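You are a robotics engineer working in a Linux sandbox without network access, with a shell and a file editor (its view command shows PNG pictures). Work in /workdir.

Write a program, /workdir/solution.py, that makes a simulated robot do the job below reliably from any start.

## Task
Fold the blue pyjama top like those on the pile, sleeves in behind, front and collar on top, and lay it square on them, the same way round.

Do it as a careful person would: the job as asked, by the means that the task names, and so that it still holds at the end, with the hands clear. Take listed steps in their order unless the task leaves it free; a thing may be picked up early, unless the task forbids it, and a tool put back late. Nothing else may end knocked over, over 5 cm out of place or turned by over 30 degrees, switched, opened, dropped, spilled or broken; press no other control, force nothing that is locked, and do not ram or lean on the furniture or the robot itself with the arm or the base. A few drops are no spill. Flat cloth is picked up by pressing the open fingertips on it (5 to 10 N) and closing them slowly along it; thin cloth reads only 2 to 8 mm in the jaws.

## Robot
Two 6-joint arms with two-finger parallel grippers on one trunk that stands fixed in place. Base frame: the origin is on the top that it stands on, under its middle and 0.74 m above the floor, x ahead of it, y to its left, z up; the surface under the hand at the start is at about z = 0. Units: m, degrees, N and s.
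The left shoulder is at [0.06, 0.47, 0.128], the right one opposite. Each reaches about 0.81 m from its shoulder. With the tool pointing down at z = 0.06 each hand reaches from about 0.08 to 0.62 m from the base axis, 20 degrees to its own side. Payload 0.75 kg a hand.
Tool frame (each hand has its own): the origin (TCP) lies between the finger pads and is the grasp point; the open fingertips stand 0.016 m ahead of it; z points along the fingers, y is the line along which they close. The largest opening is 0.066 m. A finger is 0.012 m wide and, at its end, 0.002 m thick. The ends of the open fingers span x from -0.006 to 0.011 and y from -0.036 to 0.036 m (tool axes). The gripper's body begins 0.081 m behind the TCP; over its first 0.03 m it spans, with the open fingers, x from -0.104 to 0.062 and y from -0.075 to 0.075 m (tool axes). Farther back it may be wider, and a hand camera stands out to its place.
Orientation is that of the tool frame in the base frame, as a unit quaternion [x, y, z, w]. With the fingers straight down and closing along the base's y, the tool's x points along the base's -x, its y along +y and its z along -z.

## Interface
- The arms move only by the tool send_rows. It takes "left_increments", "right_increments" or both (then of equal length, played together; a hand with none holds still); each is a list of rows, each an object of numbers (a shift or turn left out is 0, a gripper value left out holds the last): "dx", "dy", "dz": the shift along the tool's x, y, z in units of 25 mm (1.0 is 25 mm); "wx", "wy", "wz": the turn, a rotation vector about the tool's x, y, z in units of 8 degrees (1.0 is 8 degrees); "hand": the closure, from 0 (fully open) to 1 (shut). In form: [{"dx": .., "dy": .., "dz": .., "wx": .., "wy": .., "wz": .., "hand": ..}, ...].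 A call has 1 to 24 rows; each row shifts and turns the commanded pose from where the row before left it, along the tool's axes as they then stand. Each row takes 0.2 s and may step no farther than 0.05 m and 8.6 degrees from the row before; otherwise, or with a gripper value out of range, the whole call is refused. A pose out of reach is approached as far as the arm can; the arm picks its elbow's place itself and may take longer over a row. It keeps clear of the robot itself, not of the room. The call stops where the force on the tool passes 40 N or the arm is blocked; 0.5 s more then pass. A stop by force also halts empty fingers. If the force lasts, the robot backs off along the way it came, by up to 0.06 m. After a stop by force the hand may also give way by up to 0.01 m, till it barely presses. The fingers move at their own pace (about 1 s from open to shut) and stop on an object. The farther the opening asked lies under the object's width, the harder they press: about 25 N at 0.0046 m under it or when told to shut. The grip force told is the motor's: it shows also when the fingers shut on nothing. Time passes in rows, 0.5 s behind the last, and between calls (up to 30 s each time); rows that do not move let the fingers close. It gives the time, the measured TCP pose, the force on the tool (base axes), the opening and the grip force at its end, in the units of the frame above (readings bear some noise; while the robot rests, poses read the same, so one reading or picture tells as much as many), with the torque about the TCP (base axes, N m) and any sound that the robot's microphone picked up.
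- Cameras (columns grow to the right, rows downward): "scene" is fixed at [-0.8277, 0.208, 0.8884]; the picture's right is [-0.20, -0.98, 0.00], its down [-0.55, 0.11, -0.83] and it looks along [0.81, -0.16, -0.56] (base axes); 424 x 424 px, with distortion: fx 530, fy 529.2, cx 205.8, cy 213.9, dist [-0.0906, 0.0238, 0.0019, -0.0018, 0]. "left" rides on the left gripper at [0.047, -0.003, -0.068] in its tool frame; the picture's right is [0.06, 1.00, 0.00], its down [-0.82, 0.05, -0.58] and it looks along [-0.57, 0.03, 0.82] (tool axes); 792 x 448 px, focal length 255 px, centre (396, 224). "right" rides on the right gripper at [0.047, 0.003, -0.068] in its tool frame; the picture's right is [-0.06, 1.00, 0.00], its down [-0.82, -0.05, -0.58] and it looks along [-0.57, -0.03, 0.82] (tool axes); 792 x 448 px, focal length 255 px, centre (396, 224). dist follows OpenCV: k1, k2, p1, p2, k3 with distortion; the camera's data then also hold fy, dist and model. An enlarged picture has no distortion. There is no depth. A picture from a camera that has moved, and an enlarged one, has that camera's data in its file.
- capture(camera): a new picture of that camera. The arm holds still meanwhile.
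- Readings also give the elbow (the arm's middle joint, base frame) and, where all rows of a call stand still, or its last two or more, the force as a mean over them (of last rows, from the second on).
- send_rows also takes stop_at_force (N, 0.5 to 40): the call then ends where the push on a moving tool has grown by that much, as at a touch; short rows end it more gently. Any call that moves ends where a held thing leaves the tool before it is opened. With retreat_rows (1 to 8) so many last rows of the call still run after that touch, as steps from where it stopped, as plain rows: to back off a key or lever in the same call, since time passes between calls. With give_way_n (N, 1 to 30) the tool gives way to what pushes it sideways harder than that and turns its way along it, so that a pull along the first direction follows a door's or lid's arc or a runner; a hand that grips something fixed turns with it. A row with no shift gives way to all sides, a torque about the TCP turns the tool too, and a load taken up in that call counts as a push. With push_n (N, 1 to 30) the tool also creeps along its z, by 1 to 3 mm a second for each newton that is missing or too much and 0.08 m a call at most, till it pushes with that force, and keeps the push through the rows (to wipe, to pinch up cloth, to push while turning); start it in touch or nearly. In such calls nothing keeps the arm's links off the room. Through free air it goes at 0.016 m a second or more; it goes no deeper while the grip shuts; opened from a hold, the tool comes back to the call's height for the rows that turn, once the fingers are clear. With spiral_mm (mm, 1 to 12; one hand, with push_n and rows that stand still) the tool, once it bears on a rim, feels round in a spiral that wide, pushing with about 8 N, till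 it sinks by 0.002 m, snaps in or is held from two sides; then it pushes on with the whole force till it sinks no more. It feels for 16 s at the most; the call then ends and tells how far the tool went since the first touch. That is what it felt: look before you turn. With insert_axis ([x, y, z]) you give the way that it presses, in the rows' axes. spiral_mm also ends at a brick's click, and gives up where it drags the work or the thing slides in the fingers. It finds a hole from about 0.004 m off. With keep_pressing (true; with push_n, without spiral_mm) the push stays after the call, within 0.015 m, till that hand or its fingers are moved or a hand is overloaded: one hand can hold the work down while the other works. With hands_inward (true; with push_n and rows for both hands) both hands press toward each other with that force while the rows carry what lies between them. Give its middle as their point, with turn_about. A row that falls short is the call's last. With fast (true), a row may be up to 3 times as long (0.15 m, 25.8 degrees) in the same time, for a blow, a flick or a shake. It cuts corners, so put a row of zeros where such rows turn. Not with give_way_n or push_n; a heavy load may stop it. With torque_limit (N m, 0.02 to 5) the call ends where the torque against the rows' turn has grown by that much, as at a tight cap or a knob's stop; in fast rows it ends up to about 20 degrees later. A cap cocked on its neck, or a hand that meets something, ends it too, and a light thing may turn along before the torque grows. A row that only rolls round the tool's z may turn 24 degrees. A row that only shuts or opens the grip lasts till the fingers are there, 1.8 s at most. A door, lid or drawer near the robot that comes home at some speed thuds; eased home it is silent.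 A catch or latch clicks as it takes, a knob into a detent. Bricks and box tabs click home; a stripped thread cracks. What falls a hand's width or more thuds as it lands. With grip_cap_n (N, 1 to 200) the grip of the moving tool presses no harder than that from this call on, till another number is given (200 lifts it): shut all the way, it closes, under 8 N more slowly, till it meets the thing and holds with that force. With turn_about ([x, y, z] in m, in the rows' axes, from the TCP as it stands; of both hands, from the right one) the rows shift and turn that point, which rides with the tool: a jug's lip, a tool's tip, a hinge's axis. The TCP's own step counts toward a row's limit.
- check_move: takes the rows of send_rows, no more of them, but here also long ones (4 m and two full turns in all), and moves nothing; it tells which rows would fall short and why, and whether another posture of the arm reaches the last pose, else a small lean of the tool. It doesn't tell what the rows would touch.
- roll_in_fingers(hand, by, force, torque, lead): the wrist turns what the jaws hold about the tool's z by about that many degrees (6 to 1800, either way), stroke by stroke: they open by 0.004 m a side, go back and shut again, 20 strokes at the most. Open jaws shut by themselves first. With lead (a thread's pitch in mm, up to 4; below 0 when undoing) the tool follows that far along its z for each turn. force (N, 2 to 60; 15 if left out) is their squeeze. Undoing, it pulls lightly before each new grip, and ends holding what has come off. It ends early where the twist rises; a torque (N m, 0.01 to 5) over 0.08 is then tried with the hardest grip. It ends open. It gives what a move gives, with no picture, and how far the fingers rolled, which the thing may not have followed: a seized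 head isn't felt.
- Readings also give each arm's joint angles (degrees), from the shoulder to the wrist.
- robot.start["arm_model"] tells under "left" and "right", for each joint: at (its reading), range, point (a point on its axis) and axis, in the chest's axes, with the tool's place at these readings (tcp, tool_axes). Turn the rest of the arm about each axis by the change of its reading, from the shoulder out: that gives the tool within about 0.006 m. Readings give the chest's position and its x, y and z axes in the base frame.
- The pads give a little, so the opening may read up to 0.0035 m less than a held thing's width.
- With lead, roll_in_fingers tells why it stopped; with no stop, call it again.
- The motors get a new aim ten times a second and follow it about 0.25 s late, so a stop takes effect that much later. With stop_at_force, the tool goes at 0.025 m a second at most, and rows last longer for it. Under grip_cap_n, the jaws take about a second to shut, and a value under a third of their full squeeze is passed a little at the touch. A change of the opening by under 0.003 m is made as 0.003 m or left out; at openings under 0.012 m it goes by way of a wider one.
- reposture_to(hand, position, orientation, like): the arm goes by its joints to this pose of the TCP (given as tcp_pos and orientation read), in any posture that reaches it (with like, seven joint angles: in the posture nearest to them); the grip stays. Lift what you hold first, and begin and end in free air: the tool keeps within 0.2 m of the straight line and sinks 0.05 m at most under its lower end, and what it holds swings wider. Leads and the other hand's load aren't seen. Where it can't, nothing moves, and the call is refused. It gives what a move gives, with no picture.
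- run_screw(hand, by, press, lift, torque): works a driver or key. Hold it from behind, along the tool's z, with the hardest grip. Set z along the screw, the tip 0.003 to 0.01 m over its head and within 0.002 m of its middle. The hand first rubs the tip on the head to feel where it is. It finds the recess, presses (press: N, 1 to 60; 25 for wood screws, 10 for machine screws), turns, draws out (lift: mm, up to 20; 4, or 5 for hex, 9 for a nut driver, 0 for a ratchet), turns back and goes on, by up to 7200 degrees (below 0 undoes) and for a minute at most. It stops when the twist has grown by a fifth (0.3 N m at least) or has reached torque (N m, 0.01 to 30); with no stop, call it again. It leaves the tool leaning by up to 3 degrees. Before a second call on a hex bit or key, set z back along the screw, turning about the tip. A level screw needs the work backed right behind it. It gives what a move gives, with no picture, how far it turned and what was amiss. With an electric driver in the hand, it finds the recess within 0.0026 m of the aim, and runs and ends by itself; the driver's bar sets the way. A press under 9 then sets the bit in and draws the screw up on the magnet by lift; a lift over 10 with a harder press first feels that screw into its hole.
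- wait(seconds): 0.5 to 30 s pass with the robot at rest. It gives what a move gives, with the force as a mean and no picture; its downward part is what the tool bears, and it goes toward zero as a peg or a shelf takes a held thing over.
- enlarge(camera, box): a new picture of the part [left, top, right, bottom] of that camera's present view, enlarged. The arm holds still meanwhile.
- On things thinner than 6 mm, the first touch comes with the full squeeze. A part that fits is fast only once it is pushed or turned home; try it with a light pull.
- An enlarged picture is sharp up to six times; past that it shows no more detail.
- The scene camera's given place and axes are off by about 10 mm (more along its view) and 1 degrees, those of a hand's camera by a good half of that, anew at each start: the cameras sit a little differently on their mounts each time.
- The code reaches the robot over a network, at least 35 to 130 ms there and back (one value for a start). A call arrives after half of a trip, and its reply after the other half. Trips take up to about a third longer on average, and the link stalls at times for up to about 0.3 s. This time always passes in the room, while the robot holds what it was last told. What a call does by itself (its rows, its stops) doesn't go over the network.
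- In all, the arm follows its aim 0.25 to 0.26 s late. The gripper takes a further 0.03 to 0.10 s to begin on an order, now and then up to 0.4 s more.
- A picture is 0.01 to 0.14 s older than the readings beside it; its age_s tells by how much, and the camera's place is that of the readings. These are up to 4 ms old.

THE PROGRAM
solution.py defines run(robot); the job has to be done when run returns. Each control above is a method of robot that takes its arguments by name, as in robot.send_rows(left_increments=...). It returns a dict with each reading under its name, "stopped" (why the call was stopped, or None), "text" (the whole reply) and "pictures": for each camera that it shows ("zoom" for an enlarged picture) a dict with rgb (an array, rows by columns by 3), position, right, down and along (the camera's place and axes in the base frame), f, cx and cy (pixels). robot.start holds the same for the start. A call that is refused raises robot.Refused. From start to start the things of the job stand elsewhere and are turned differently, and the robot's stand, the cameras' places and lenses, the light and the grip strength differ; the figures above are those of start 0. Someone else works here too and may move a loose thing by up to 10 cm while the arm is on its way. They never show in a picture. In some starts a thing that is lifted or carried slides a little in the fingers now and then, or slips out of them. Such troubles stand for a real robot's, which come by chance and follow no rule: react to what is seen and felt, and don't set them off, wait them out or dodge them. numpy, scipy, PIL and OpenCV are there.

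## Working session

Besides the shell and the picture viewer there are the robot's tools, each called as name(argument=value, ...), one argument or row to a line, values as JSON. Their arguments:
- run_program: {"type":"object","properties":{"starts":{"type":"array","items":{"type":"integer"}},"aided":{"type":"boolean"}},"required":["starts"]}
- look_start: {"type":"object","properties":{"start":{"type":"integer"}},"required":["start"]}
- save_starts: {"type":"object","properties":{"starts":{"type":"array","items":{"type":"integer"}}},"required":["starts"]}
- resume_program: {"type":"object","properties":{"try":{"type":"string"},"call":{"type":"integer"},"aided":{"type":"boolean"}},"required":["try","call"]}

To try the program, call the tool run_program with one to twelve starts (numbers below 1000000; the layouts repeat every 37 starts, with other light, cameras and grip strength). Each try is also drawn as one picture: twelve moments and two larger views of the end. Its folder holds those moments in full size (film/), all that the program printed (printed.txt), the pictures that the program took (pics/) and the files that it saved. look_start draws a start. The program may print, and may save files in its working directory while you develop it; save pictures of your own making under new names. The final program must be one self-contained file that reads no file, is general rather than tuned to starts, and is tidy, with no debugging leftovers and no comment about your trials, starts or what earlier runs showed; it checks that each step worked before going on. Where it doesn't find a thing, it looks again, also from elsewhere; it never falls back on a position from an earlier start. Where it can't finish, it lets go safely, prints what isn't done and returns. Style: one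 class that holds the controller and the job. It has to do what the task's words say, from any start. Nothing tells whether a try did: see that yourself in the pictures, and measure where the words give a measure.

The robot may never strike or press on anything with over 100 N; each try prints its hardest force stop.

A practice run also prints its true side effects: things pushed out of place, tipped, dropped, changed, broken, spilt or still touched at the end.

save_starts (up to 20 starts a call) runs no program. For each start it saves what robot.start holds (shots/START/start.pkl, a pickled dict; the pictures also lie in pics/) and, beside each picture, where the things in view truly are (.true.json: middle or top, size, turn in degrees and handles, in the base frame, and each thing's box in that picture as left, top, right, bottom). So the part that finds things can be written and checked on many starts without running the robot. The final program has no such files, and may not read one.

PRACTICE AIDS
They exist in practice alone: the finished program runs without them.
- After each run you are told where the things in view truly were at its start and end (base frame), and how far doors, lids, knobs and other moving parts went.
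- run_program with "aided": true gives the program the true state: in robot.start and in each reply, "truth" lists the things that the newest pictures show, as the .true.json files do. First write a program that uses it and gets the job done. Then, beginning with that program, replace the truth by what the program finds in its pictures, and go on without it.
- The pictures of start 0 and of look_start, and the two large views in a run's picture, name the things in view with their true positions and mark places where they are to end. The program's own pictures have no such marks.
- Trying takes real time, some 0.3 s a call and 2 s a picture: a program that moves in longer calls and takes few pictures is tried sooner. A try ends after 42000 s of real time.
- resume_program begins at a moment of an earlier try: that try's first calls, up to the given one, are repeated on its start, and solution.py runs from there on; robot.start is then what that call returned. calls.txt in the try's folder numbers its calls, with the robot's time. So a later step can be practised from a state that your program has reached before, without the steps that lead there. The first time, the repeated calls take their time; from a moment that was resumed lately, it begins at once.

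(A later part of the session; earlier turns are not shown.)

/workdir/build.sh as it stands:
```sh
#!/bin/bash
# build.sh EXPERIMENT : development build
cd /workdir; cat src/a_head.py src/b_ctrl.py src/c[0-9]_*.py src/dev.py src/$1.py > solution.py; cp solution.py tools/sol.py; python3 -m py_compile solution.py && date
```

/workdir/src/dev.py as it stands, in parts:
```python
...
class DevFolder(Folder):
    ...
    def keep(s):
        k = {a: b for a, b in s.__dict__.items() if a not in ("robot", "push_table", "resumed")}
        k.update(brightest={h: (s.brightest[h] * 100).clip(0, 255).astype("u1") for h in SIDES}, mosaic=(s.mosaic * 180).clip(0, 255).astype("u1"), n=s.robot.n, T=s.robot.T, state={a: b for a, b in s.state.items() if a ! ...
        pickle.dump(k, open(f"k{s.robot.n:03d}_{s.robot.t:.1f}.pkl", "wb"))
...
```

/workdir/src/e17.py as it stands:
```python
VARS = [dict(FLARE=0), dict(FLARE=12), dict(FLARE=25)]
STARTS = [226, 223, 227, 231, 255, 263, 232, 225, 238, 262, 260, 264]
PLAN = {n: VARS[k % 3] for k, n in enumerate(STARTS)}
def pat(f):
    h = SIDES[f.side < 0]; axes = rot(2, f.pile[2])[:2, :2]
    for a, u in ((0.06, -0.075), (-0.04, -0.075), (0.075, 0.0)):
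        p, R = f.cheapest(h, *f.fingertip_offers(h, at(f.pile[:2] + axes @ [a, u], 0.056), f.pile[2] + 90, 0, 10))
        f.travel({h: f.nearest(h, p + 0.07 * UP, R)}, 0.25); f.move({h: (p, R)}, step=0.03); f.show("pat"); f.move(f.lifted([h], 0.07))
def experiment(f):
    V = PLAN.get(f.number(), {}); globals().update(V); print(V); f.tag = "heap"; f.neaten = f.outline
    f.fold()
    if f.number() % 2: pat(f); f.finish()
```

run_program(
  starts=[226,223,227,231,255,263,232,225,238,262,260,264],
  aided=true,
)

```text
start 226: the program ran to its end; ended at 57 s after 70 calls; force stops 0; side effects: none; picture: runs/023_start226/film.png
truly, at the start (base frame, m): blue pyjama top middle [0.194, -0.155, 0.028], its own corners (two of the hem, then the upper outer ends) [[0.165, -0.246, 0.004], [0.163, -0.036, 0.002], [0.203, -0.14, 0.001], [0.217, -0.154, 0.001]], the middle of its top edge [0.127, -0.119, 0.002], 15% lying open; folded pink pyjama top middle [0.132, 0.214, 0.039], turned 82.0 degrees; folded green pyjama top middle [0.122, 0.203, 0.013], turned 79.0 degrees
truly, at the end (base frame, m): blue pyjama top middle [0.194, -0.155, 0.028], its own corners (two of the hem, then the upper outer ends) [[0.165, -0.246, 0.004], [0.163, -0.036, 0.002], [0.203, -0.14, 0.001], [0.217, -0.154, 0.001]], the middle of its top edge [0.127, -0.119, 0.002], 15% lying open; folded pink pyjama top middle [0.132, 0.214, 0.039], turned 82.0 degrees; folded green pyjama top middle [0.122, 0.203, 0.013], turned 79.0 degrees
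truly, parts that move: dial turns from 0 (shut) to 355 (open) degrees: 0 at the start, 0 to 0 on the way, 0 at the end
 ~~~~~~^^
  File "solution.py", line 1348, in keep
    pickle.dump(k, open(f"k{s.robot.n:03d}_{s.robot.t:.1f}.pkl", "wb"))
    ~~~~~~~~~~~^^^^^^^^^^^^^^^^^^^^^^^^^^^^^^^^^^^^^^^^^^^^^^^^^^^^^^^^
_pickle.PicklingError: Can't pickle <class '<run_path>.DevFolder'>: import of module '<run_path>' failed

start 223: the program ran to its end; ended at 63 s after 71 calls; force stops 0; side effects: none; picture: runs/023_start223/film.png
truly, at the start (base frame, m): blue pyjama top middle [0.333, -0.177, 0.028], its own corners (two of the hem, then the upper outer ends) [[0.315, -0.271, 0.004], [0.288, -0.063, 0.002], [0.341, -0.161, 0.001], [0.356, -0.173, 0.001]], the middle of its top edge [0.262, -0.15, 0.002], 16% lying open; folded pink pyjama top middle [0.292, 0.268, 0.039], turned 69.0 degrees; folded green pyjama top middle [0.278, 0.261, 0.013], turned 66.0 degrees
truly, at the end (base frame, m): blue pyjama top middle [0.333, -0.177, 0.028], its own corners (two of the hem, then the upper outer ends) [[0.315, -0.271, 0.004], [0.288, -0.063, 0.002], [0.341, -0.161, 0.001], [0.356, -0.173, 0.001]], the middle of its top edge [0.262, -0.15, 0.002], 16% lying open; folded pink pyjama top middle [0.292, 0.268, 0.039], turned 69.0 degrees; folded green pyjama top middle [0.278, 0.261, 0.013], turned 66.0 degrees
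truly, parts that move: dial turns from 0 (shut) to 355 (open) degrees: 0 at the start, 0 to 0 on the way, 0 at the end
 ~~~~~~^^
  File "solution.py", line 1348, in keep
    pickle.dump(k, open(f"k{s.robot.n:03d}_{s.robot.t:.1f}.pkl", "wb"))
    ~~~~~~~~~~~^^^^^^^^^^^^^^^^^^^^^^^^^^^^^^^^^^^^^^^^^^^^^^^^^^^^^^^^
_pickle.PicklingError: Can't pickle <class '<run_path>.DevFolder'>: import of module '<run_path>' failed

start 227: the program ran to its end; ended at 59 s after 71 calls; force stops 0; side effects: none; picture: runs/023_start227/film.png
truly, at the start (base frame, m): blue pyjama top middle [0.138, -0.219, 0.028], its own corners (two of the hem, then the upper outer ends) [[0.1, -0.307, 0.004], [0.118, -0.098, 0.002], [0.149, -0.205, 0.001], [0.161, -0.22, 0.001]], the middle of its top edge [0.075, -0.177, 0.002], 16% lying open; folded pink pyjama top middle [0.195, 0.204, 0.039], turned 72.0 degrees; folded green pyjama top middle [0.181, 0.197, 0.013], turned 69.0 degrees
truly, at the end (base frame, m): blue pyjama top middle [0.138, -0.219, 0.028], its own corners (two of the hem, then the upper outer ends) [[0.1, -0.307, 0.004], [0.118, -0.098, 0.002], [0.149, -0.205, 0.001], [0.161, -0.22, 0.001]], the middle of its top edge [0.075, -0.177, 0.002], 16% lying open; folded pink pyjama top middle [0.195, 0.204, 0.039], turned 72.0 degrees; folded green pyjama top middle [0.181, 0.197, 0.013], turned 69.0 degrees
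 ~~~~~~^^
  File "solution.py", line 1348, in keep
    pickle.dump(k, open(f"k{s.robot.n:03d}_{s.robot.t:.1f}.pkl", "wb"))
    ~~~~~~~~~~~^^^^^^^^^^^^^^^^^^^^^^^^^^^^^^^^^^^^^^^^^^^^^^^^^^^^^^^^
_pickle.PicklingError: Can't pickle <class '<run_path>.DevFolder'>: import of module '<run_path>' failed

start 231: the program ran to its end; ended at 57 s after 71 calls; force stops 0; side effects: none; picture: runs/023_start231/film.png
truly, at the start (base frame, m): blue pyjama top middle [0.273, -0.069, 0.028], its own corners (two of the hem, then the upper outer ends) [[0.263, -0.164, 0.004], [0.219, 0.041, 0.002], [0.279, -0.053, 0.001], [0.296, -0.063, 0.001]], the middle of its top edge [0.2, -0.048, 0.002], 16% lying open; folded pink pyjama top middle [0.197, 0.237, 0.039], turned 111.0 degrees; folded green pyjama top middle [0.208, 0.217, 0.013], turned 108.0 degrees
truly, at the end (base frame, m): blue pyjama top middle [0.273, -0.069, 0.028], its own corners (two of the hem, then the upper outer ends) [[0.263, -0.164, 0.004], [0.219, 0.041, 0.002], [0.279, -0.053, 0.001], [0.296, -0.063, 0.001]], the middle of its top edge [0.2, -0.048, 0.002], 16% lying open; folded pink pyjama top middle [0.197, 0.237, 0.039], turned 111.0 degrees; folded green pyjama top middle [0.208, 0.217, 0.013], turned 108.0 degrees
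 ~~~~~~^^
  File "solution.py", line 1348, in keep
    pickle.dump(k, open(f"k{s.robot.n:03d}_{s.robot.t:.1f}.pkl", "wb"))
    ~~~~~~~~~~~^^^^^^^^^^^^^^^^^^^^^^^^^^^^^^^^^^^^^^^^^^^^^^^^^^^^^^^^
_pickle.PicklingError: Can't pickle <class '<run_path>.DevFolder'>: import of module '<run_path>' failed

start 255: the program ran to its end; ended at 71 s after 86 calls; force stops 0; side effects: none; picture: runs/023_start255/film.png
truly, at the start (base frame, m): blue pyjama top middle [0.142, -0.128, 0.028], its own corners (two of the hem, then the upper outer ends) [[0.104, -0.216, 0.004], [0.122, -0.007, 0.002], [0.152, -0.114, 0.001], [0.165, -0.129, 0.001]], the middle of its top edge [0.079, -0.086, 0.002], 15% lying open
truly, at the end (base frame, m): blue pyjama top middle [0.142, -0.128, 0.028], its own corners (two of the hem, then the upper outer ends) [[0.104, -0.216, 0.004], [0.122, -0.007, 0.002], [0.152, -0.114, 0.001], [0.165, -0.129, 0.001]], the middle of its top edge [0.079, -0.086, 0.002], 15% lying open; folded pink pyjama top middle [0.064, 0.244, 0.039], turned 92.0 degrees; folded green pyjama top middle [0.064, 0.229, 0.013], turned 90.0 degrees
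truly, parts that move: dial turns from 0 (shut) to 355 (open) degrees: 0 at the start, 0 to 0 on the way, 0 at the end
 ~~~~~~^^
  File "solution.py", line 1348, in keep
    pickle.dump(k, open(f"k{s.robot.n:03d}_{s.robot.t:.1f}.pkl", "wb"))
    ~~~~~~~~~~~^^^^^^^^^^^^^^^^^^^^^^^^^^^^^^^^^^^^^^^^^^^^^^^^^^^^^^^^
_pickle.PicklingError: Can't pickle <class '<run_path>.DevFolder'>: import of module '<run_path>' failed

start 263: the program ran to its end; ended at 56 s after 70 calls; force stops 0; side effects: none; picture: runs/023_start263/film.png
truly, at the start (base frame, m): blue pyjama top middle [0.194, -0.155, 0.028], its own corners (two of the hem, then the upper outer ends) [[0.165, -0.246, 0.004], [0.163, -0.036, 0.002], [0.203, -0.14, 0.001], [0.217, -0.154, 0.001]], the middle of its top edge [0.127, -0.119, 0.002], 15% lying open; folded pink pyjama top middle [0.132, 0.214, 0.039], turned 82.0 degrees; folded green pyjama top middle [0.122, 0.203, 0.013], turned 79.0 degrees
truly, at the end (base frame, m): blue pyjama top middle [0.194, -0.155, 0.028], its own corners (two of the hem, then the upper outer ends) [[0.165, -0.246, 0.004], [0.163, -0.036, 0.002], [0.203, -0.14, 0.001], [0.217, -0.154, 0.001]], the middle of its top edge [0.127, -0.119, 0.002], 15% lying open; folded pink pyjama top middle [0.132, 0.214, 0.039], turned 82.0 degrees; folded green pyjama top middle [0.122, 0.203, 0.013], turned 79.0 degrees
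 ~~~~~~^^
  File "solution.py", line 1348, in keep
    pickle.dump(k, open(f"k{s.robot.n:03d}_{s.robot.t:.1f}.pkl", "wb"))
    ~~~~~~~~~~~^^^^^^^^^^^^^^^^^^^^^^^^^^^^^^^^^^^^^^^^^^^^^^^^^^^^^^^^
_pickle.PicklingError: Can't pickle <class '<run_path>.DevFolder'>: import of module '<run_path>' failed

start 232: the program ran to its end; ended at 64 s after 83 calls; force stops 0; side effects: none; picture: runs/023_start232/film.png
truly, at the start (base frame, m): blue pyjama top middle [0.174, 0.05, 0.028], its own corners (two of the hem, then the upper outer ends) [[0.204, 0.141, 0.004], [0.205, -0.069, 0.002], [0.165, 0.035, 0.001], [0.151, 0.049, 0.001]], the middle of its top edge [0.241, 0.014, 0.002], 16% lying open; dial middle [0.548, -0.64, 0.048], turned to 0.0 degrees (shut 0.0, open 355.0); kitchen timer middle [0.548, -0.64, 0.017], turned -105.0 degrees; folded pink pyjama top middle [0.206, -0.266, 0.039], turned -61.0 degrees; folded green pyjama top middle [0.199, -0.246, 0.013], turned -64.0 degrees
truly, at the end (base frame, m): blue pyjama top middle [0.174, 0.05, 0.028], its own corners (two of the hem, then the upper outer ends) [[0.204, 0.141, 0.004], [0.205, -0.069, 0.002], [0.165, 0.035, 0.001], [0.151, 0.049, 0.001]], the middle of its top edge [0.241, 0.014, 0.002], 16% lying open; folded pink pyjama top middle [0.206, -0.266, 0.039], turned -61.0 degrees; folded green pyjama top middle [0.199, -0.246, 0.013], turned -64.0 degrees
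truly, parts that move: dial turns from 0 (shut) to 355 (open) degrees: 0 at the start, 0 to 0 on the way, 0 at the end
 ~~~~~~^^
  File "solution.py", line 1348, in keep
    pickle.dump(k, open(f"k{s.robot.n:03d}_{s.robot.t:.1f}.pkl", "wb"))
    ~~~~~~~~~~~^^^^^^^^^^^^^^^^^^^^^^^^^^^^^^^^^^^^^^^^^^^^^^^^^^^^^^^^
_pickle.PicklingError: Can't pickle <class '<run_path>.DevFolder'>: import of module '<run_path>' failed

start 225: the program ran to its end; ended at 55 s after 70 calls; force stops 0; side effects: none; picture: runs/023_start225/film.png
truly, at the start (base frame, m): blue pyjama top middle [0.177, 0.206, 0.028], its own corners (two of the hem, then the upper outer ends) [[0.148, 0.297, 0.004], [0.272, 0.127, 0.002], [0.178, 0.188, 0.001], [0.159, 0.191, 0.001]], the middle of its top edge [0.253, 0.215, 0.002], 15% lying open; dial middle [0.548, -0.54, 0.048], turned to 0.0 degrees (shut 0.0, open 355.0); kitchen timer middle [0.548, -0.54, 0.017], turned -105.0 degrees; folded pink pyjama top middle [0.23, -0.298, 0.039], turned -103.0 degrees; folded green pyjama top middle [0.242, -0.288, 0.013], turned -105.0 degrees
truly, at the end (base frame, m): blue pyjama top middle [0.177, 0.206, 0.028], its own corners (two of the hem, then the upper outer ends) [[0.148, 0.297, 0.004], [0.272, 0.127, 0.002], [0.178, 0.188, 0.001], [0.159, 0.191, 0.001]], the middle of its top edge [0.253, 0.215, 0.002], 15% lying open; folded pink pyjama top middle [0.23, -0.298, 0.039], turned -103.0 degrees; folded green pyjama top middle [0.242, -0.288, 0.013], turned -105.0 degrees
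truly, parts that move: dial turns from 0 (shut) to 355 (open) degrees: 0 at the start, 0 to 0 on the way, 0 at the end
 ~~~~~~^^
  File "solution.py", line 1348, in keep
    pickle.dump(k, open(f"k{s.robot.n:03d}_{s.robot.t:.1f}.pkl", "wb"))
    ~~~~~~~~~~~^^^^^^^^^^^^^^^^^^^^^^^^^^^^^^^^^^^^^^^^^^^^^^^^^^^^^^^^
_pickle.PicklingError: Can't pickle <class '<run_path>.DevFolder'>: import of module '<run_path>' failed

start 238: the program ran to its end; ended at 59 s after 71 calls; force stops 0; side effects: none; picture: runs/023_start238/film.png
truly, at the start (base frame, m): blue pyjama top middle [0.157, 0.157, 0.028], its own corners (two of the hem, then the upper outer ends) [[0.205, 0.239, 0.004], [0.162, 0.034, 0.002], [0.145, 0.144, 0.001], [0.134, 0.16, 0.001]], the middle of its top edge [0.215, 0.107, 0.002], 16% lying open; dial middle [0.548, -0.54, 0.048], turned to 0.0 degrees (shut 0.0, open 355.0); kitchen timer middle [0.548, -0.54, 0.017], turned -105.0 degrees; folded pink pyjama top middle [0.234, -0.289, 0.039], turned -92.0 degrees; folded green pyjama top middle [0.24, -0.276, 0.013], turned -95.0 degrees
truly, at the end (base frame, m): blue pyjama top middle [0.157, 0.157, 0.028], its own corners (two of the hem, then the upper outer ends) [[0.205, 0.239, 0.004], [0.162, 0.034, 0.002], [0.145, 0.144, 0.001], [0.134, 0.16, 0.001]], the middle of its top edge [0.215, 0.107, 0.002], 16% lying open; folded pink pyjama top middle [0.234, -0.289, 0.039], turned -92.0 degrees; folded green pyjama top middle [0.24, -0.276, 0.013], turned -95.0 degrees
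truly, parts that move: dial turns from 0 (shut) to 355 (open) degrees: 0 at the start, 0 to 0 on the way, 0 at the end
 ~~~~~~^^
  File "solution.py", line 1348, in keep
    pickle.dump(k, open(f"k{s.robot.n:03d}_{s.robot.t:.1f}.pkl", "wb"))
    ~~~~~~~~~~~^^^^^^^^^^^^^^^^^^^^^^^^^^^^^^^^^^^^^^^^^^^^^^^^^^^^^^^^
_pickle.PicklingError: Can't pickle <class '<run_path>.DevFolder'>: import of module '<run_path>' failed

start 262: the program ran to its end; ended at 54 s after 71 calls; force stops 0; side effects: none; picture: runs/023_start262/film.png
truly, at the start (base frame, m): blue pyjama top middle [0.177, 0.206, 0.028], its own corners (two of the hem, then the upper outer ends) [[0.148, 0.297, 0.004], [0.272, 0.127, 0.002], [0.178, 0.188, 0.001], [0.159, 0.191, 0.001]], the middle of its top edge [0.253, 0.215, 0.002], 15% lying open; dial middle [0.548, -0.54, 0.048], turned to 0.0 degrees (shut 0.0, open 355.0); kitchen timer middle [0.548, -0.54, 0.017], turned -105.0 degrees; folded pink pyjama top middle [0.23, -0.298, 0.039], turned -103.0 degrees; folded green pyjama top middle [0.242, -0.288, 0.013], turned -105.0 degrees
truly, at the end (base frame, m): blue pyjama top middle [0.177, 0.206, 0.028], its own corners (two of the hem, then the upper outer ends) [[0.148, 0.297, 0.004], [0.272, 0.127, 0.002], [0.178, 0.188, 0.001], [0.159, 0.191, 0.001]], the middle of its top edge [0.253, 0.215, 0.002], 15% lying open; folded pink pyjama top middle [0.23, -0.298, 0.039], turned -103.0 degrees; folded green pyjama top middle [0.242, -0.288, 0.013], turned -105.0 degrees
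truly, parts that move: dial turns from 0 (shut) to 355 (open) degrees: 0 at the start, 0 to 0 on the way, 0 at the end
 ~~~~~~^^
  File "solution.py", line 1348, in keep
    pickle.dump(k, open(f"k{s.robot.n:03d}_{s.robot.t:.1f}.pkl", "wb"))
    ~~~~~~~~~~~^^^^^^^^^^^^^^^^^^^^^^^^^^^^^^^^^^^^^^^^^^^^^^^^^^^^^^^^
_pickle.PicklingError: Can't pickle <class '<run_path>.DevFolder'>: import of module '<run_path>' failed

start 260: the program ran to its end; ended at 71 s after 83 calls; force stops 0; side effects: none; picture: runs/023_start260/film.png
truly, at the start (base frame, m): blue pyjama top middle [0.333, -0.177, 0.028], its own corners (two of the hem, then the upper outer ends) [[0.315, -0.271, 0.004], [0.288, -0.063, 0.002], [0.341, -0.161, 0.001], [0.356, -0.173, 0.001]], the middle of its top edge [0.262, -0.15, 0.002], 16% lying open; folded pink pyjama top middle [0.292, 0.268, 0.039], turned 69.0 degrees; folded green pyjama top middle [0.278, 0.261, 0.013], turned 66.0 degrees
truly, at the end (base frame, m): blue pyjama top middle [0.333, -0.177, 0.028], its own corners (two of the hem, then the upper outer ends) [[0.315, -0.271, 0.004], [0.288, -0.063, 0.002], [0.341, -0.161, 0.001], [0.356, -0.173, 0.001]], the middle of its top edge [0.262, -0.15, 0.002], 16% lying open; folded pink pyjama top middle [0.292, 0.268, 0.039], turned 69.0 degrees; folded green pyjama top middle [0.278, 0.261, 0.013], turned 66.0 degrees
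truly, parts that move: dial turns from 0 (shut) to 355 (open) degrees: 0 at the start, 0 to 0 on the way, 0 at the end
 ~~~~~~^^
  File "solution.py", line 1348, in keep
    pickle.dump(k, open(f"k{s.robot.n:03d}_{s.robot.t:.1f}.pkl", "wb"))
    ~~~~~~~~~~~^^^^^^^^^^^^^^^^^^^^^^^^^^^^^^^^^^^^^^^^^^^^^^^^^^^^^^^^
_pickle.PicklingError: Can't pickle <class '<run_path>.DevFolder'>: import of module '<run_path>' failed

start 264: the program ran to its end; ended at 56 s after 71 calls; force stops 0; side effects: none; picture: runs/023_start264/film.png
truly, at the start (base frame, m): blue pyjama top middle [0.138, -0.219, 0.028], its own corners (two of the hem, then the upper outer ends) [[0.1, -0.307, 0.004], [0.118, -0.098, 0.002], [0.148, -0.205, 0.001], [0.161, -0.22, 0.001]], the middle of its top edge [0.074, -0.177, 0.002], 16% lying open; folded pink pyjama top middle [0.195, 0.204, 0.039], turned 72.0 degrees; folded green pyjama top middle [0.182, 0.197, 0.013], turned 69.0 degrees
truly, at the end (base frame, m): blue pyjama top middle [0.138, -0.219, 0.028], its own corners (two of the hem, then the upper outer ends) [[0.1, -0.307, 0.004], [0.118, -0.098, 0.002], [0.148, -0.205, 0.001], [0.161, -0.22, 0.001]], the middle of its top edge [0.074, -0.177, 0.002], 16% lying open; folded pink pyjama top middle [0.195, 0.204, 0.039], turned 72.0 degrees; folded green pyjama top middle [0.182, 0.197, 0.013], turned 69.0 degrees
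 ~~~~~~^^
  File "solution.py", line 1348, in keep
    pickle.dump(k, open(f"k{s.robot.n:03d}_{s.robot.t:.1f}.pkl", "wb"))
    ~~~~~~~~~~~^^^^^^^^^^^^^^^^^^^^^^^^^^^^^^^^^^^^^^^^^^^^^^^^^^^^^^^^
_pickle.PicklingError: Can't pickle <class '<run_path>.DevFolder'>: import of module '<run_path>' failed
```

```bash
cd /workdir && sed -i 's/f.neaten = f.outline/DevFolder.neaten = DevFolder.outline/' src/e17.py && sed -i 's/if a not in ("robot", "push_table", "resumed")}/if a not in ("robot", "push_table", "resumed") and not callable(b)}/' src/dev.py && ./build.sh e17 && rm -rf runs/023_*
```

```text
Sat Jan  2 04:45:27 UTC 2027
```

run_program(
  starts=[226,223,227,231,255,263,232,225,238,262,260,264],
  aided=true,
)

```text
start 226: the program ran to its end; ended at 320 s after 265 calls; force stops 0; side effects: pyjama pile was pushed out of place; picture: runs/024_start226/film.png
truly, at the start (base frame, m): blue pyjama top middle [0.194, -0.155, 0.028], its own corners (two of the hem, then the upper outer ends) [[0.165, -0.246, 0.004], [0.163, -0.036, 0.002], [0.203, -0.14, 0.001], [0.217, -0.154, 0.001]], the middle of its top edge [0.127, -0.119, 0.002], 15% lying open; folded pink pyjama top middle [0.132, 0.214, 0.039], turned 82.0 degrees; folded green pyjama top middle [0.122, 0.203, 0.013], turned 79.0 degrees
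truly, at the end (base frame, m): blue pyjama top middle [0.268, 0.22, 0.065], its own corners (two of the hem, then the upper outer ends) [[0.363, 0.132, 0.048], [0.266, 0.27, 0.053], [0.167, 0.155, 0.053], [0.303, 0.159, 0.062]], the middle of its top edge [0.292, 0.123, 0.062], 26% lying open; folded pink pyjama top middle [0.256, 0.2, 0.039], turned -179.0 degrees; folded green pyjama top middle [0.271, 0.207, 0.013], turned -180.0 degrees
truly, parts that move: dial turns from 0 (shut) to 355 (open) degrees: 0 at the start, 0 to 0 on the way, 0 at the end

start 223: the program ran to its end; ended at 364 s after 299 calls; force stops 0; side effects: pyjama pile was pushed out of place; picture: runs/024_start223/film.png
truly, at the start (base frame, m): blue pyjama top middle [0.333, -0.177, 0.028], its own corners (two of the hem, then the upper outer ends) [[0.315, -0.271, 0.004], [0.288, -0.063, 0.002], [0.341, -0.161, 0.001], [0.356, -0.173, 0.001]], the middle of its top edge [0.262, -0.15, 0.002], 16% lying open; folded pink pyjama top middle [0.292, 0.268, 0.039], turned 69.0 degrees; folded green pyjama top middle [0.278, 0.261, 0.013], turned 66.0 degrees
truly, at the end (base frame, m): blue pyjama top middle [0.255, 0.226, 0.064], its own corners (two of the hem, then the upper outer ends) [[0.349, 0.226, 0.054], [0.191, 0.238, 0.056], [0.189, 0.149, 0.053], [0.345, 0.163, 0.053]], the middle of its top edge [0.265, 0.12, 0.059], 25% lying open; folded pink pyjama top middle [0.252, 0.204, 0.039], turned -175.0 degrees
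truly, parts that move: dial turns from 0 (shut) to 355 (open) degrees: 0 at the start, 0 to 0 on the way, 0 at the end

start 227: the program ran to its end; ended at 343 s after 292 calls; force stops 0; side effects: pyjama pile was pushed out of place; picture: runs/024_start227/film.png
truly, at the start (base frame, m): blue pyjama top middle [0.138, -0.219, 0.028], its own corners (two of the hem, then the upper outer ends) [[0.1, -0.307, 0.004], [0.118, -0.098, 0.002], [0.149, -0.205, 0.001], [0.161, -0.22, 0.001]], the middle of its top edge [0.075, -0.177, 0.002], 16% lying open; folded pink pyjama top middle [0.195, 0.204, 0.039], turned 72.0 degrees; folded green pyjama top middle [0.181, 0.197, 0.013], turned 69.0 degrees
truly, at the end (base frame, m): blue pyjama top middle [0.236, 0.217, 0.059], its own corners (two of the hem, then the upper outer ends) [[0.274, 0.152, 0.056], [0.25, 0.289, 0.009], [0.161, 0.14, 0.053], [0.327, 0.132, 0.053]], the middle of its top edge [0.24, 0.103, 0.059], 26% lying open
truly, parts that move: dial turns from 0 (shut) to 355 (open) degrees: 0 at the start, 0 to 0 on the way, 0 at the end

start 231: the program ran to its end; ended at 311 s after 274 calls; force stops 0; side effects: pyjama pile was pushed out of place; picture: runs/024_start231/film.png
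truly, at the start (base frame, m): blue pyjama top middle [0.273, -0.069, 0.028], its own corners (two of the hem, then the upper outer ends) [[0.263, -0.164, 0.004], [0.219, 0.041, 0.002], [0.279, -0.053, 0.001], [0.296, -0.063, 0.001]], the middle of its top edge [0.2, -0.048, 0.002], 16% lying open; folded pink pyjama top middle [0.197, 0.237, 0.039], turned 111.0 degrees; folded green pyjama top middle [0.208, 0.217, 0.013], turned 108.0 degrees
truly, at the end (base frame, m): blue pyjama top middle [0.263, 0.198, 0.064], its own corners (two of the hem, then the upper outer ends) [[0.354, 0.078, 0.035], [0.263, 0.283, 0.055], [0.173, 0.142, 0.057], [0.305, 0.097, 0.057]], the middle of its top edge [0.25, 0.098, 0.057], 24% lying open

start 255: the program ran to its end; ended at 380 s after 311 calls; force stops 0; side effects: pyjama pile was pushed out of place; picture: runs/024_start255/film.png
truly, at the start (base frame, m): blue pyjama top middle [0.142, -0.128, 0.028], its own corners (two of the hem, then the upper outer ends) [[0.104, -0.216, 0.004], [0.122, -0.007, 0.002], [0.152, -0.114, 0.001], [0.165, -0.129, 0.001]], the middle of its top edge [0.079, -0.086, 0.002], 15% lying open
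truly, at the end (base frame, m): blue pyjama top middle [0.24, 0.21, 0.064], its own corners (two of the hem, then the upper outer ends) [[0.297, 0.152, 0.056], [0.219, 0.279, 0.053], [0.167, 0.143, 0.053], [0.333, 0.157, 0.054]], the middle of its top edge [0.237, 0.11, 0.059], 24% lying open
solution.py:1400: RuntimeWarning: invalid value encountered in arcsin
  z = rot(2, -holds[h][1]) @ r[h][1][:, 2]; return f"lean {np.degrees(np.arcsin(z[0])):3.0f}/{holds[h][2]:3.0f} cant {angle_of(-z[2], z[1]):3.0f}"

start 263: the program ran to its end; ended at 328 s after 288 calls; force stops 0; side effects: pyjama pile was pushed out of place; picture: runs/024_start263/film.png
truly, at the start (base frame, m): blue pyjama top middle [0.194, -0.155, 0.028], its own corners (two of the hem, then the upper outer ends) [[0.165, -0.246, 0.004], [0.163, -0.036, 0.002], [0.203, -0.14, 0.001], [0.217, -0.154, 0.001]], the middle of its top edge [0.127, -0.119, 0.002], 15% lying open; folded pink pyjama top middle [0.132, 0.214, 0.039], turned 82.0 degrees; folded green pyjama top middle [0.122, 0.203, 0.013], turned 79.0 degrees
truly, at the end (base frame, m): blue pyjama top middle [0.269, 0.235, 0.064], its own corners (two of the hem, then the upper outer ends) [[0.355, 0.161, 0.055], [0.244, 0.295, 0.054], [0.187, 0.164, 0.053], [0.348, 0.151, 0.056]], the middle of its top edge [0.263, 0.128, 0.058], 25% lying open; folded pink pyjama top middle [0.262, 0.221, 0.039], turned -177.0 degrees
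truly, parts that move: dial turns from 0 (shut) to 355 (open) degrees: 0 at the start, 0 to 0 on the way, 0 at the end

start 232: the program ran to its end; ended at 287 s after 259 calls; force stops 0; side effects: pyjama pile was pushed out of place; picture: runs/024_start232/film.png
truly, at the start (base frame, m): blue pyjama top middle [0.174, 0.05, 0.028], its own corners (two of the hem, then the upper outer ends) [[0.204, 0.141, 0.004], [0.205, -0.069, 0.002], [0.165, 0.035, 0.001], [0.151, 0.049, 0.001]], the middle of its top edge [0.241, 0.014, 0.002], 16% lying open; dial middle [0.548, -0.64, 0.048], turned to 0.0 degrees (shut 0.0, open 355.0); kitchen timer middle [0.548, -0.64, 0.017], turned -105.0 degrees; folded pink pyjama top middle [0.206, -0.266, 0.039], turned -61.0 degrees; folded green pyjama top middle [0.199, -0.246, 0.013], turned -64.0 degrees
truly, at the end (base frame, m): blue pyjama top middle [0.27, -0.222, 0.063], its own corners (two of the hem, then the upper outer ends) [[0.217, -0.102, 0.033], [0.267, -0.289, 0.053], [0.361, -0.164, 0.054], [0.211, -0.126, 0.056]], the middle of its top edge [0.277, -0.122, 0.062], 25% lying open; folded pink pyjama top middle [0.27, -0.219, 0.039], turned -2.0 degrees; folded green pyjama top middle [0.261, -0.214, 0.013], turned -6.0 degrees
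truly, parts that move: dial turns from 0 (shut) to 355 (open) degrees: 0 at the start, 0 to 0 on the way, 0 at the end

start 225: the program ran to its end; ended at 324 s after 277 calls; force stops 0; side effects: pyjama pile was pushed out of place; picture: runs/024_start225/film.png
truly, at the start (base frame, m): blue pyjama top middle [0.177, 0.206, 0.028], its own corners (two of the hem, then the upper outer ends) [[0.148, 0.297, 0.004], [0.272, 0.127, 0.002], [0.178, 0.188, 0.001], [0.159, 0.191, 0.001]], the middle of its top edge [0.253, 0.215, 0.002], 15% lying open; dial middle [0.548, -0.54, 0.048], turned to 0.0 degrees (shut 0.0, open 355.0); kitchen timer middle [0.548, -0.54, 0.017], turned -105.0 degrees; folded pink pyjama top middle [0.23, -0.298, 0.039], turned -103.0 degrees; folded green pyjama top middle [0.242, -0.288, 0.013], turned -105.0 degrees
truly, at the end (base frame, m): blue pyjama top middle [0.268, -0.226, 0.064], its own corners (two of the hem, then the upper outer ends) [[0.203, -0.102, 0.051], [0.279, -0.284, 0.053], [0.34, -0.169, 0.058], [0.22, -0.174, 0.061]], the middle of its top edge [0.244, -0.15, 0.063], 25% lying open; dial middle [0.548, -0.54, 0.048], turned to 0.0 degrees (shut 0.0, open 355.0); kitchen timer middle [0.548, -0.54, 0.017], turned -105.0 degrees
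truly, parts that move: dial turns from 0 (shut) to 355 (open) degrees: 0 at the start, 0 to 0 on the way, 0 at the end

start 238: the program ran to its end; ended at 305 s after 260 calls; force stops 0; side effects: pyjama pile was pushed out of place; picture: runs/024_start238/film.png
truly, at the start (base frame, m): blue pyjama top middle [0.157, 0.157, 0.028], its own corners (two of the hem, then the upper outer ends) [[0.205, 0.239, 0.004], [0.162, 0.034, 0.002], [0.145, 0.144, 0.001], [0.134, 0.16, 0.001]], the middle of its top edge [0.215, 0.107, 0.002], 16% lying open; dial middle [0.548, -0.54, 0.048], turned to 0.0 degrees (shut 0.0, open 355.0); kitchen timer middle [0.548, -0.54, 0.017], turned -105.0 degrees; folded pink pyjama top middle [0.234, -0.289, 0.039], turned -92.0 degrees; folded green pyjama top middle [0.24, -0.276, 0.013], turned -95.0 degrees
truly, at the end (base frame, m): blue pyjama top middle [0.265, -0.226, 0.065], its own corners (two of the hem, then the upper outer ends) [[0.244, -0.104, 0.05], [0.273, -0.298, 0.053], [0.336, -0.155, 0.056], [0.168, -0.152, 0.054]], the middle of its top edge [0.258, -0.127, 0.063], 24% lying open; folded pink pyjama top middle [0.259, -0.212, 0.039], turned 3.0 degrees; folded green pyjama top middle [0.25, -0.215, 0.013], turned -2.0 degrees
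truly, parts that move: dial turns from 0 (shut) to 355 (open) degrees: 0 at the start, 0 to 0 on the way, 0 at the end

start 262: the program ran to its end; ended at 287 s after 252 calls; force stops 0; side effects: pyjama pile was pushed out of place; picture: runs/024_start262/film.png
truly, at the start (base frame, m): blue pyjama top middle [0.177, 0.206, 0.028], its own corners (two of the hem, then the upper outer ends) [[0.148, 0.297, 0.004], [0.272, 0.127, 0.002], [0.178, 0.188, 0.001], [0.159, 0.191, 0.001]], the middle of its top edge [0.253, 0.215, 0.002], 15% lying open; dial middle [0.548, -0.54, 0.048], turned to 0.0 degrees (shut 0.0, open 355.0); kitchen timer middle [0.548, -0.54, 0.017], turned -105.0 degrees; folded pink pyjama top middle [0.23, -0.298, 0.039], turned -103.0 degrees; folded green pyjama top middle [0.242, -0.288, 0.013], turned -105.0 degrees
truly, at the end (base frame, m): blue pyjama top middle [0.267, -0.208, 0.065], its own corners (two of the hem, then the upper outer ends) [[0.203, -0.094, 0.037], [0.289, -0.276, 0.053], [0.345, -0.14, 0.056], [0.211, -0.129, 0.057]], the middle of its top edge [0.25, -0.113, 0.064], 23% lying open; folded pink pyjama top middle [0.264, -0.202, 0.039], turned 7.0 degrees; folded green pyjama top middle [0.252, -0.211, 0.013], turned 2.0 degrees
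truly, parts that move: dial turns from 0 (shut) to 355 (open) degrees: 0 at the start, 0 to 0 on the way, 0 at the end

start 260: the program ran to its end; ended at 297 s after 251 calls; force stops 0; side effects: pyjama pile was pushed out of place; picture: runs/024_start260/film.png
truly, at the start (base frame, m): blue pyjama top middle [0.333, -0.177, 0.028], its own corners (two of the hem, then the upper outer ends) [[0.315, -0.271, 0.004], [0.288, -0.063, 0.002], [0.341, -0.161, 0.001], [0.356, -0.173, 0.001]], the middle of its top edge [0.262, -0.15, 0.002], 16% lying open; folded pink pyjama top middle [0.292, 0.268, 0.039], turned 69.0 degrees; folded green pyjama top middle [0.278, 0.261, 0.013], turned 66.0 degrees
truly, at the end (base frame, m): blue pyjama top middle [0.27, 0.235, 0.068], its own corners (two of the hem, then the upper outer ends) [[0.346, 0.188, 0.056], [0.26, 0.302, 0.053], [0.193, 0.175, 0.057], [0.326, 0.171, 0.059]], the middle of its top edge [0.28, 0.148, 0.058], 24% lying open; folded pink pyjama top middle [0.255, 0.211, 0.039], turned 178.0 degrees; folded green pyjama top middle [0.263, 0.205, 0.013], turned 174.0 degrees
truly, parts that move: dial turns from 0 (shut) to 355 (open) degrees: 0 at the start, 0 to 0 on the way, 0 at the end

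start 264: the program ran to its end; ended at 294 s after 254 calls; force stops 0; side effects: pyjama pile was pushed out of place; picture: runs/024_start264/film.png
truly, at the start (base frame, m): blue pyjama top middle [0.138, -0.219, 0.028], its own corners (two of the hem, then the upper outer ends) [[0.1, -0.307, 0.004], [0.118, -0.098, 0.002], [0.148, -0.205, 0.001], [0.161, -0.22, 0.001]], the middle of its top edge [0.074, -0.177, 0.002], 16% lying open; folded pink pyjama top middle [0.195, 0.204, 0.039], turned 72.0 degrees; folded green pyjama top middle [0.182, 0.197, 0.013], turned 69.0 degrees
truly, at the end (base frame, m): blue pyjama top middle [0.238, 0.207, 0.064], its own corners (two of the hem, then the upper outer ends) [[0.281, 0.132, 0.056], [0.25, 0.221, 0.075], [0.151, 0.15, 0.052], [0.327, 0.128, 0.053]], the middle of its top edge [0.25, 0.099, 0.059], 26% lying open; folded pink pyjama top middle [0.24, 0.184, 0.039], turned -174.0 degrees; folded green pyjama top middle [0.253, 0.191, 0.013], turned -173.0 degrees
truly, parts that move: dial turns from 0 (shut) to 355 (open) degrees: 0 at the start, 0 to 0 on the way, 0 at the end
```

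```bash
cd /workdir && ls && ls src tools && wc -l src/*
```

```text
__pycache__
build.sh
old
pics
runs
shots
solution.py
src
src_017
src_022
start0
tools
v
src:
a_head.py
b_ctrl.py
c1_push.py
c2_spread.py
c3_fold.py
dev.py
e10.py
e11.py
e12.py
e13.py
e14.py
e15.py
e16.py
e17.py
e4.py
e5.py
e6.py
e7.py
e8.py
e9.py

tools:
cal.py
cal2.py
cal3.py
cal4.py
caldata.pkl
devlib.py
dl.py
e1.py
e2.py
e3.py
fake.py
fitbody.py
kin.py
mont.py
pk.py
replay.py
sol.py
t11.py
t12.py
t13.py
t6.py
t7.py
t8.py
t_tips.py
tab.py
tr.py
views.py
   411 src/a_head.py
   493 src/b_ctrl.py
   114 src/c1_push.py
   107 src/c2_spread.py
   114 src/c3_fold.py
   164 src/dev.py
    27 src/e10.py
     8 src/e11.py
    26 src/e12.py
    27 src/e13.py
    12 src/e14.py
    26 src/e15.py
    15 src/e16.py
    12 src/e17.py
    22 src/e4.py
    27 src/e5.py
    90 src/e6.py
   112 src/e7.py
    69 src/e8.py
    31 src/e9.py
  1907 total
```

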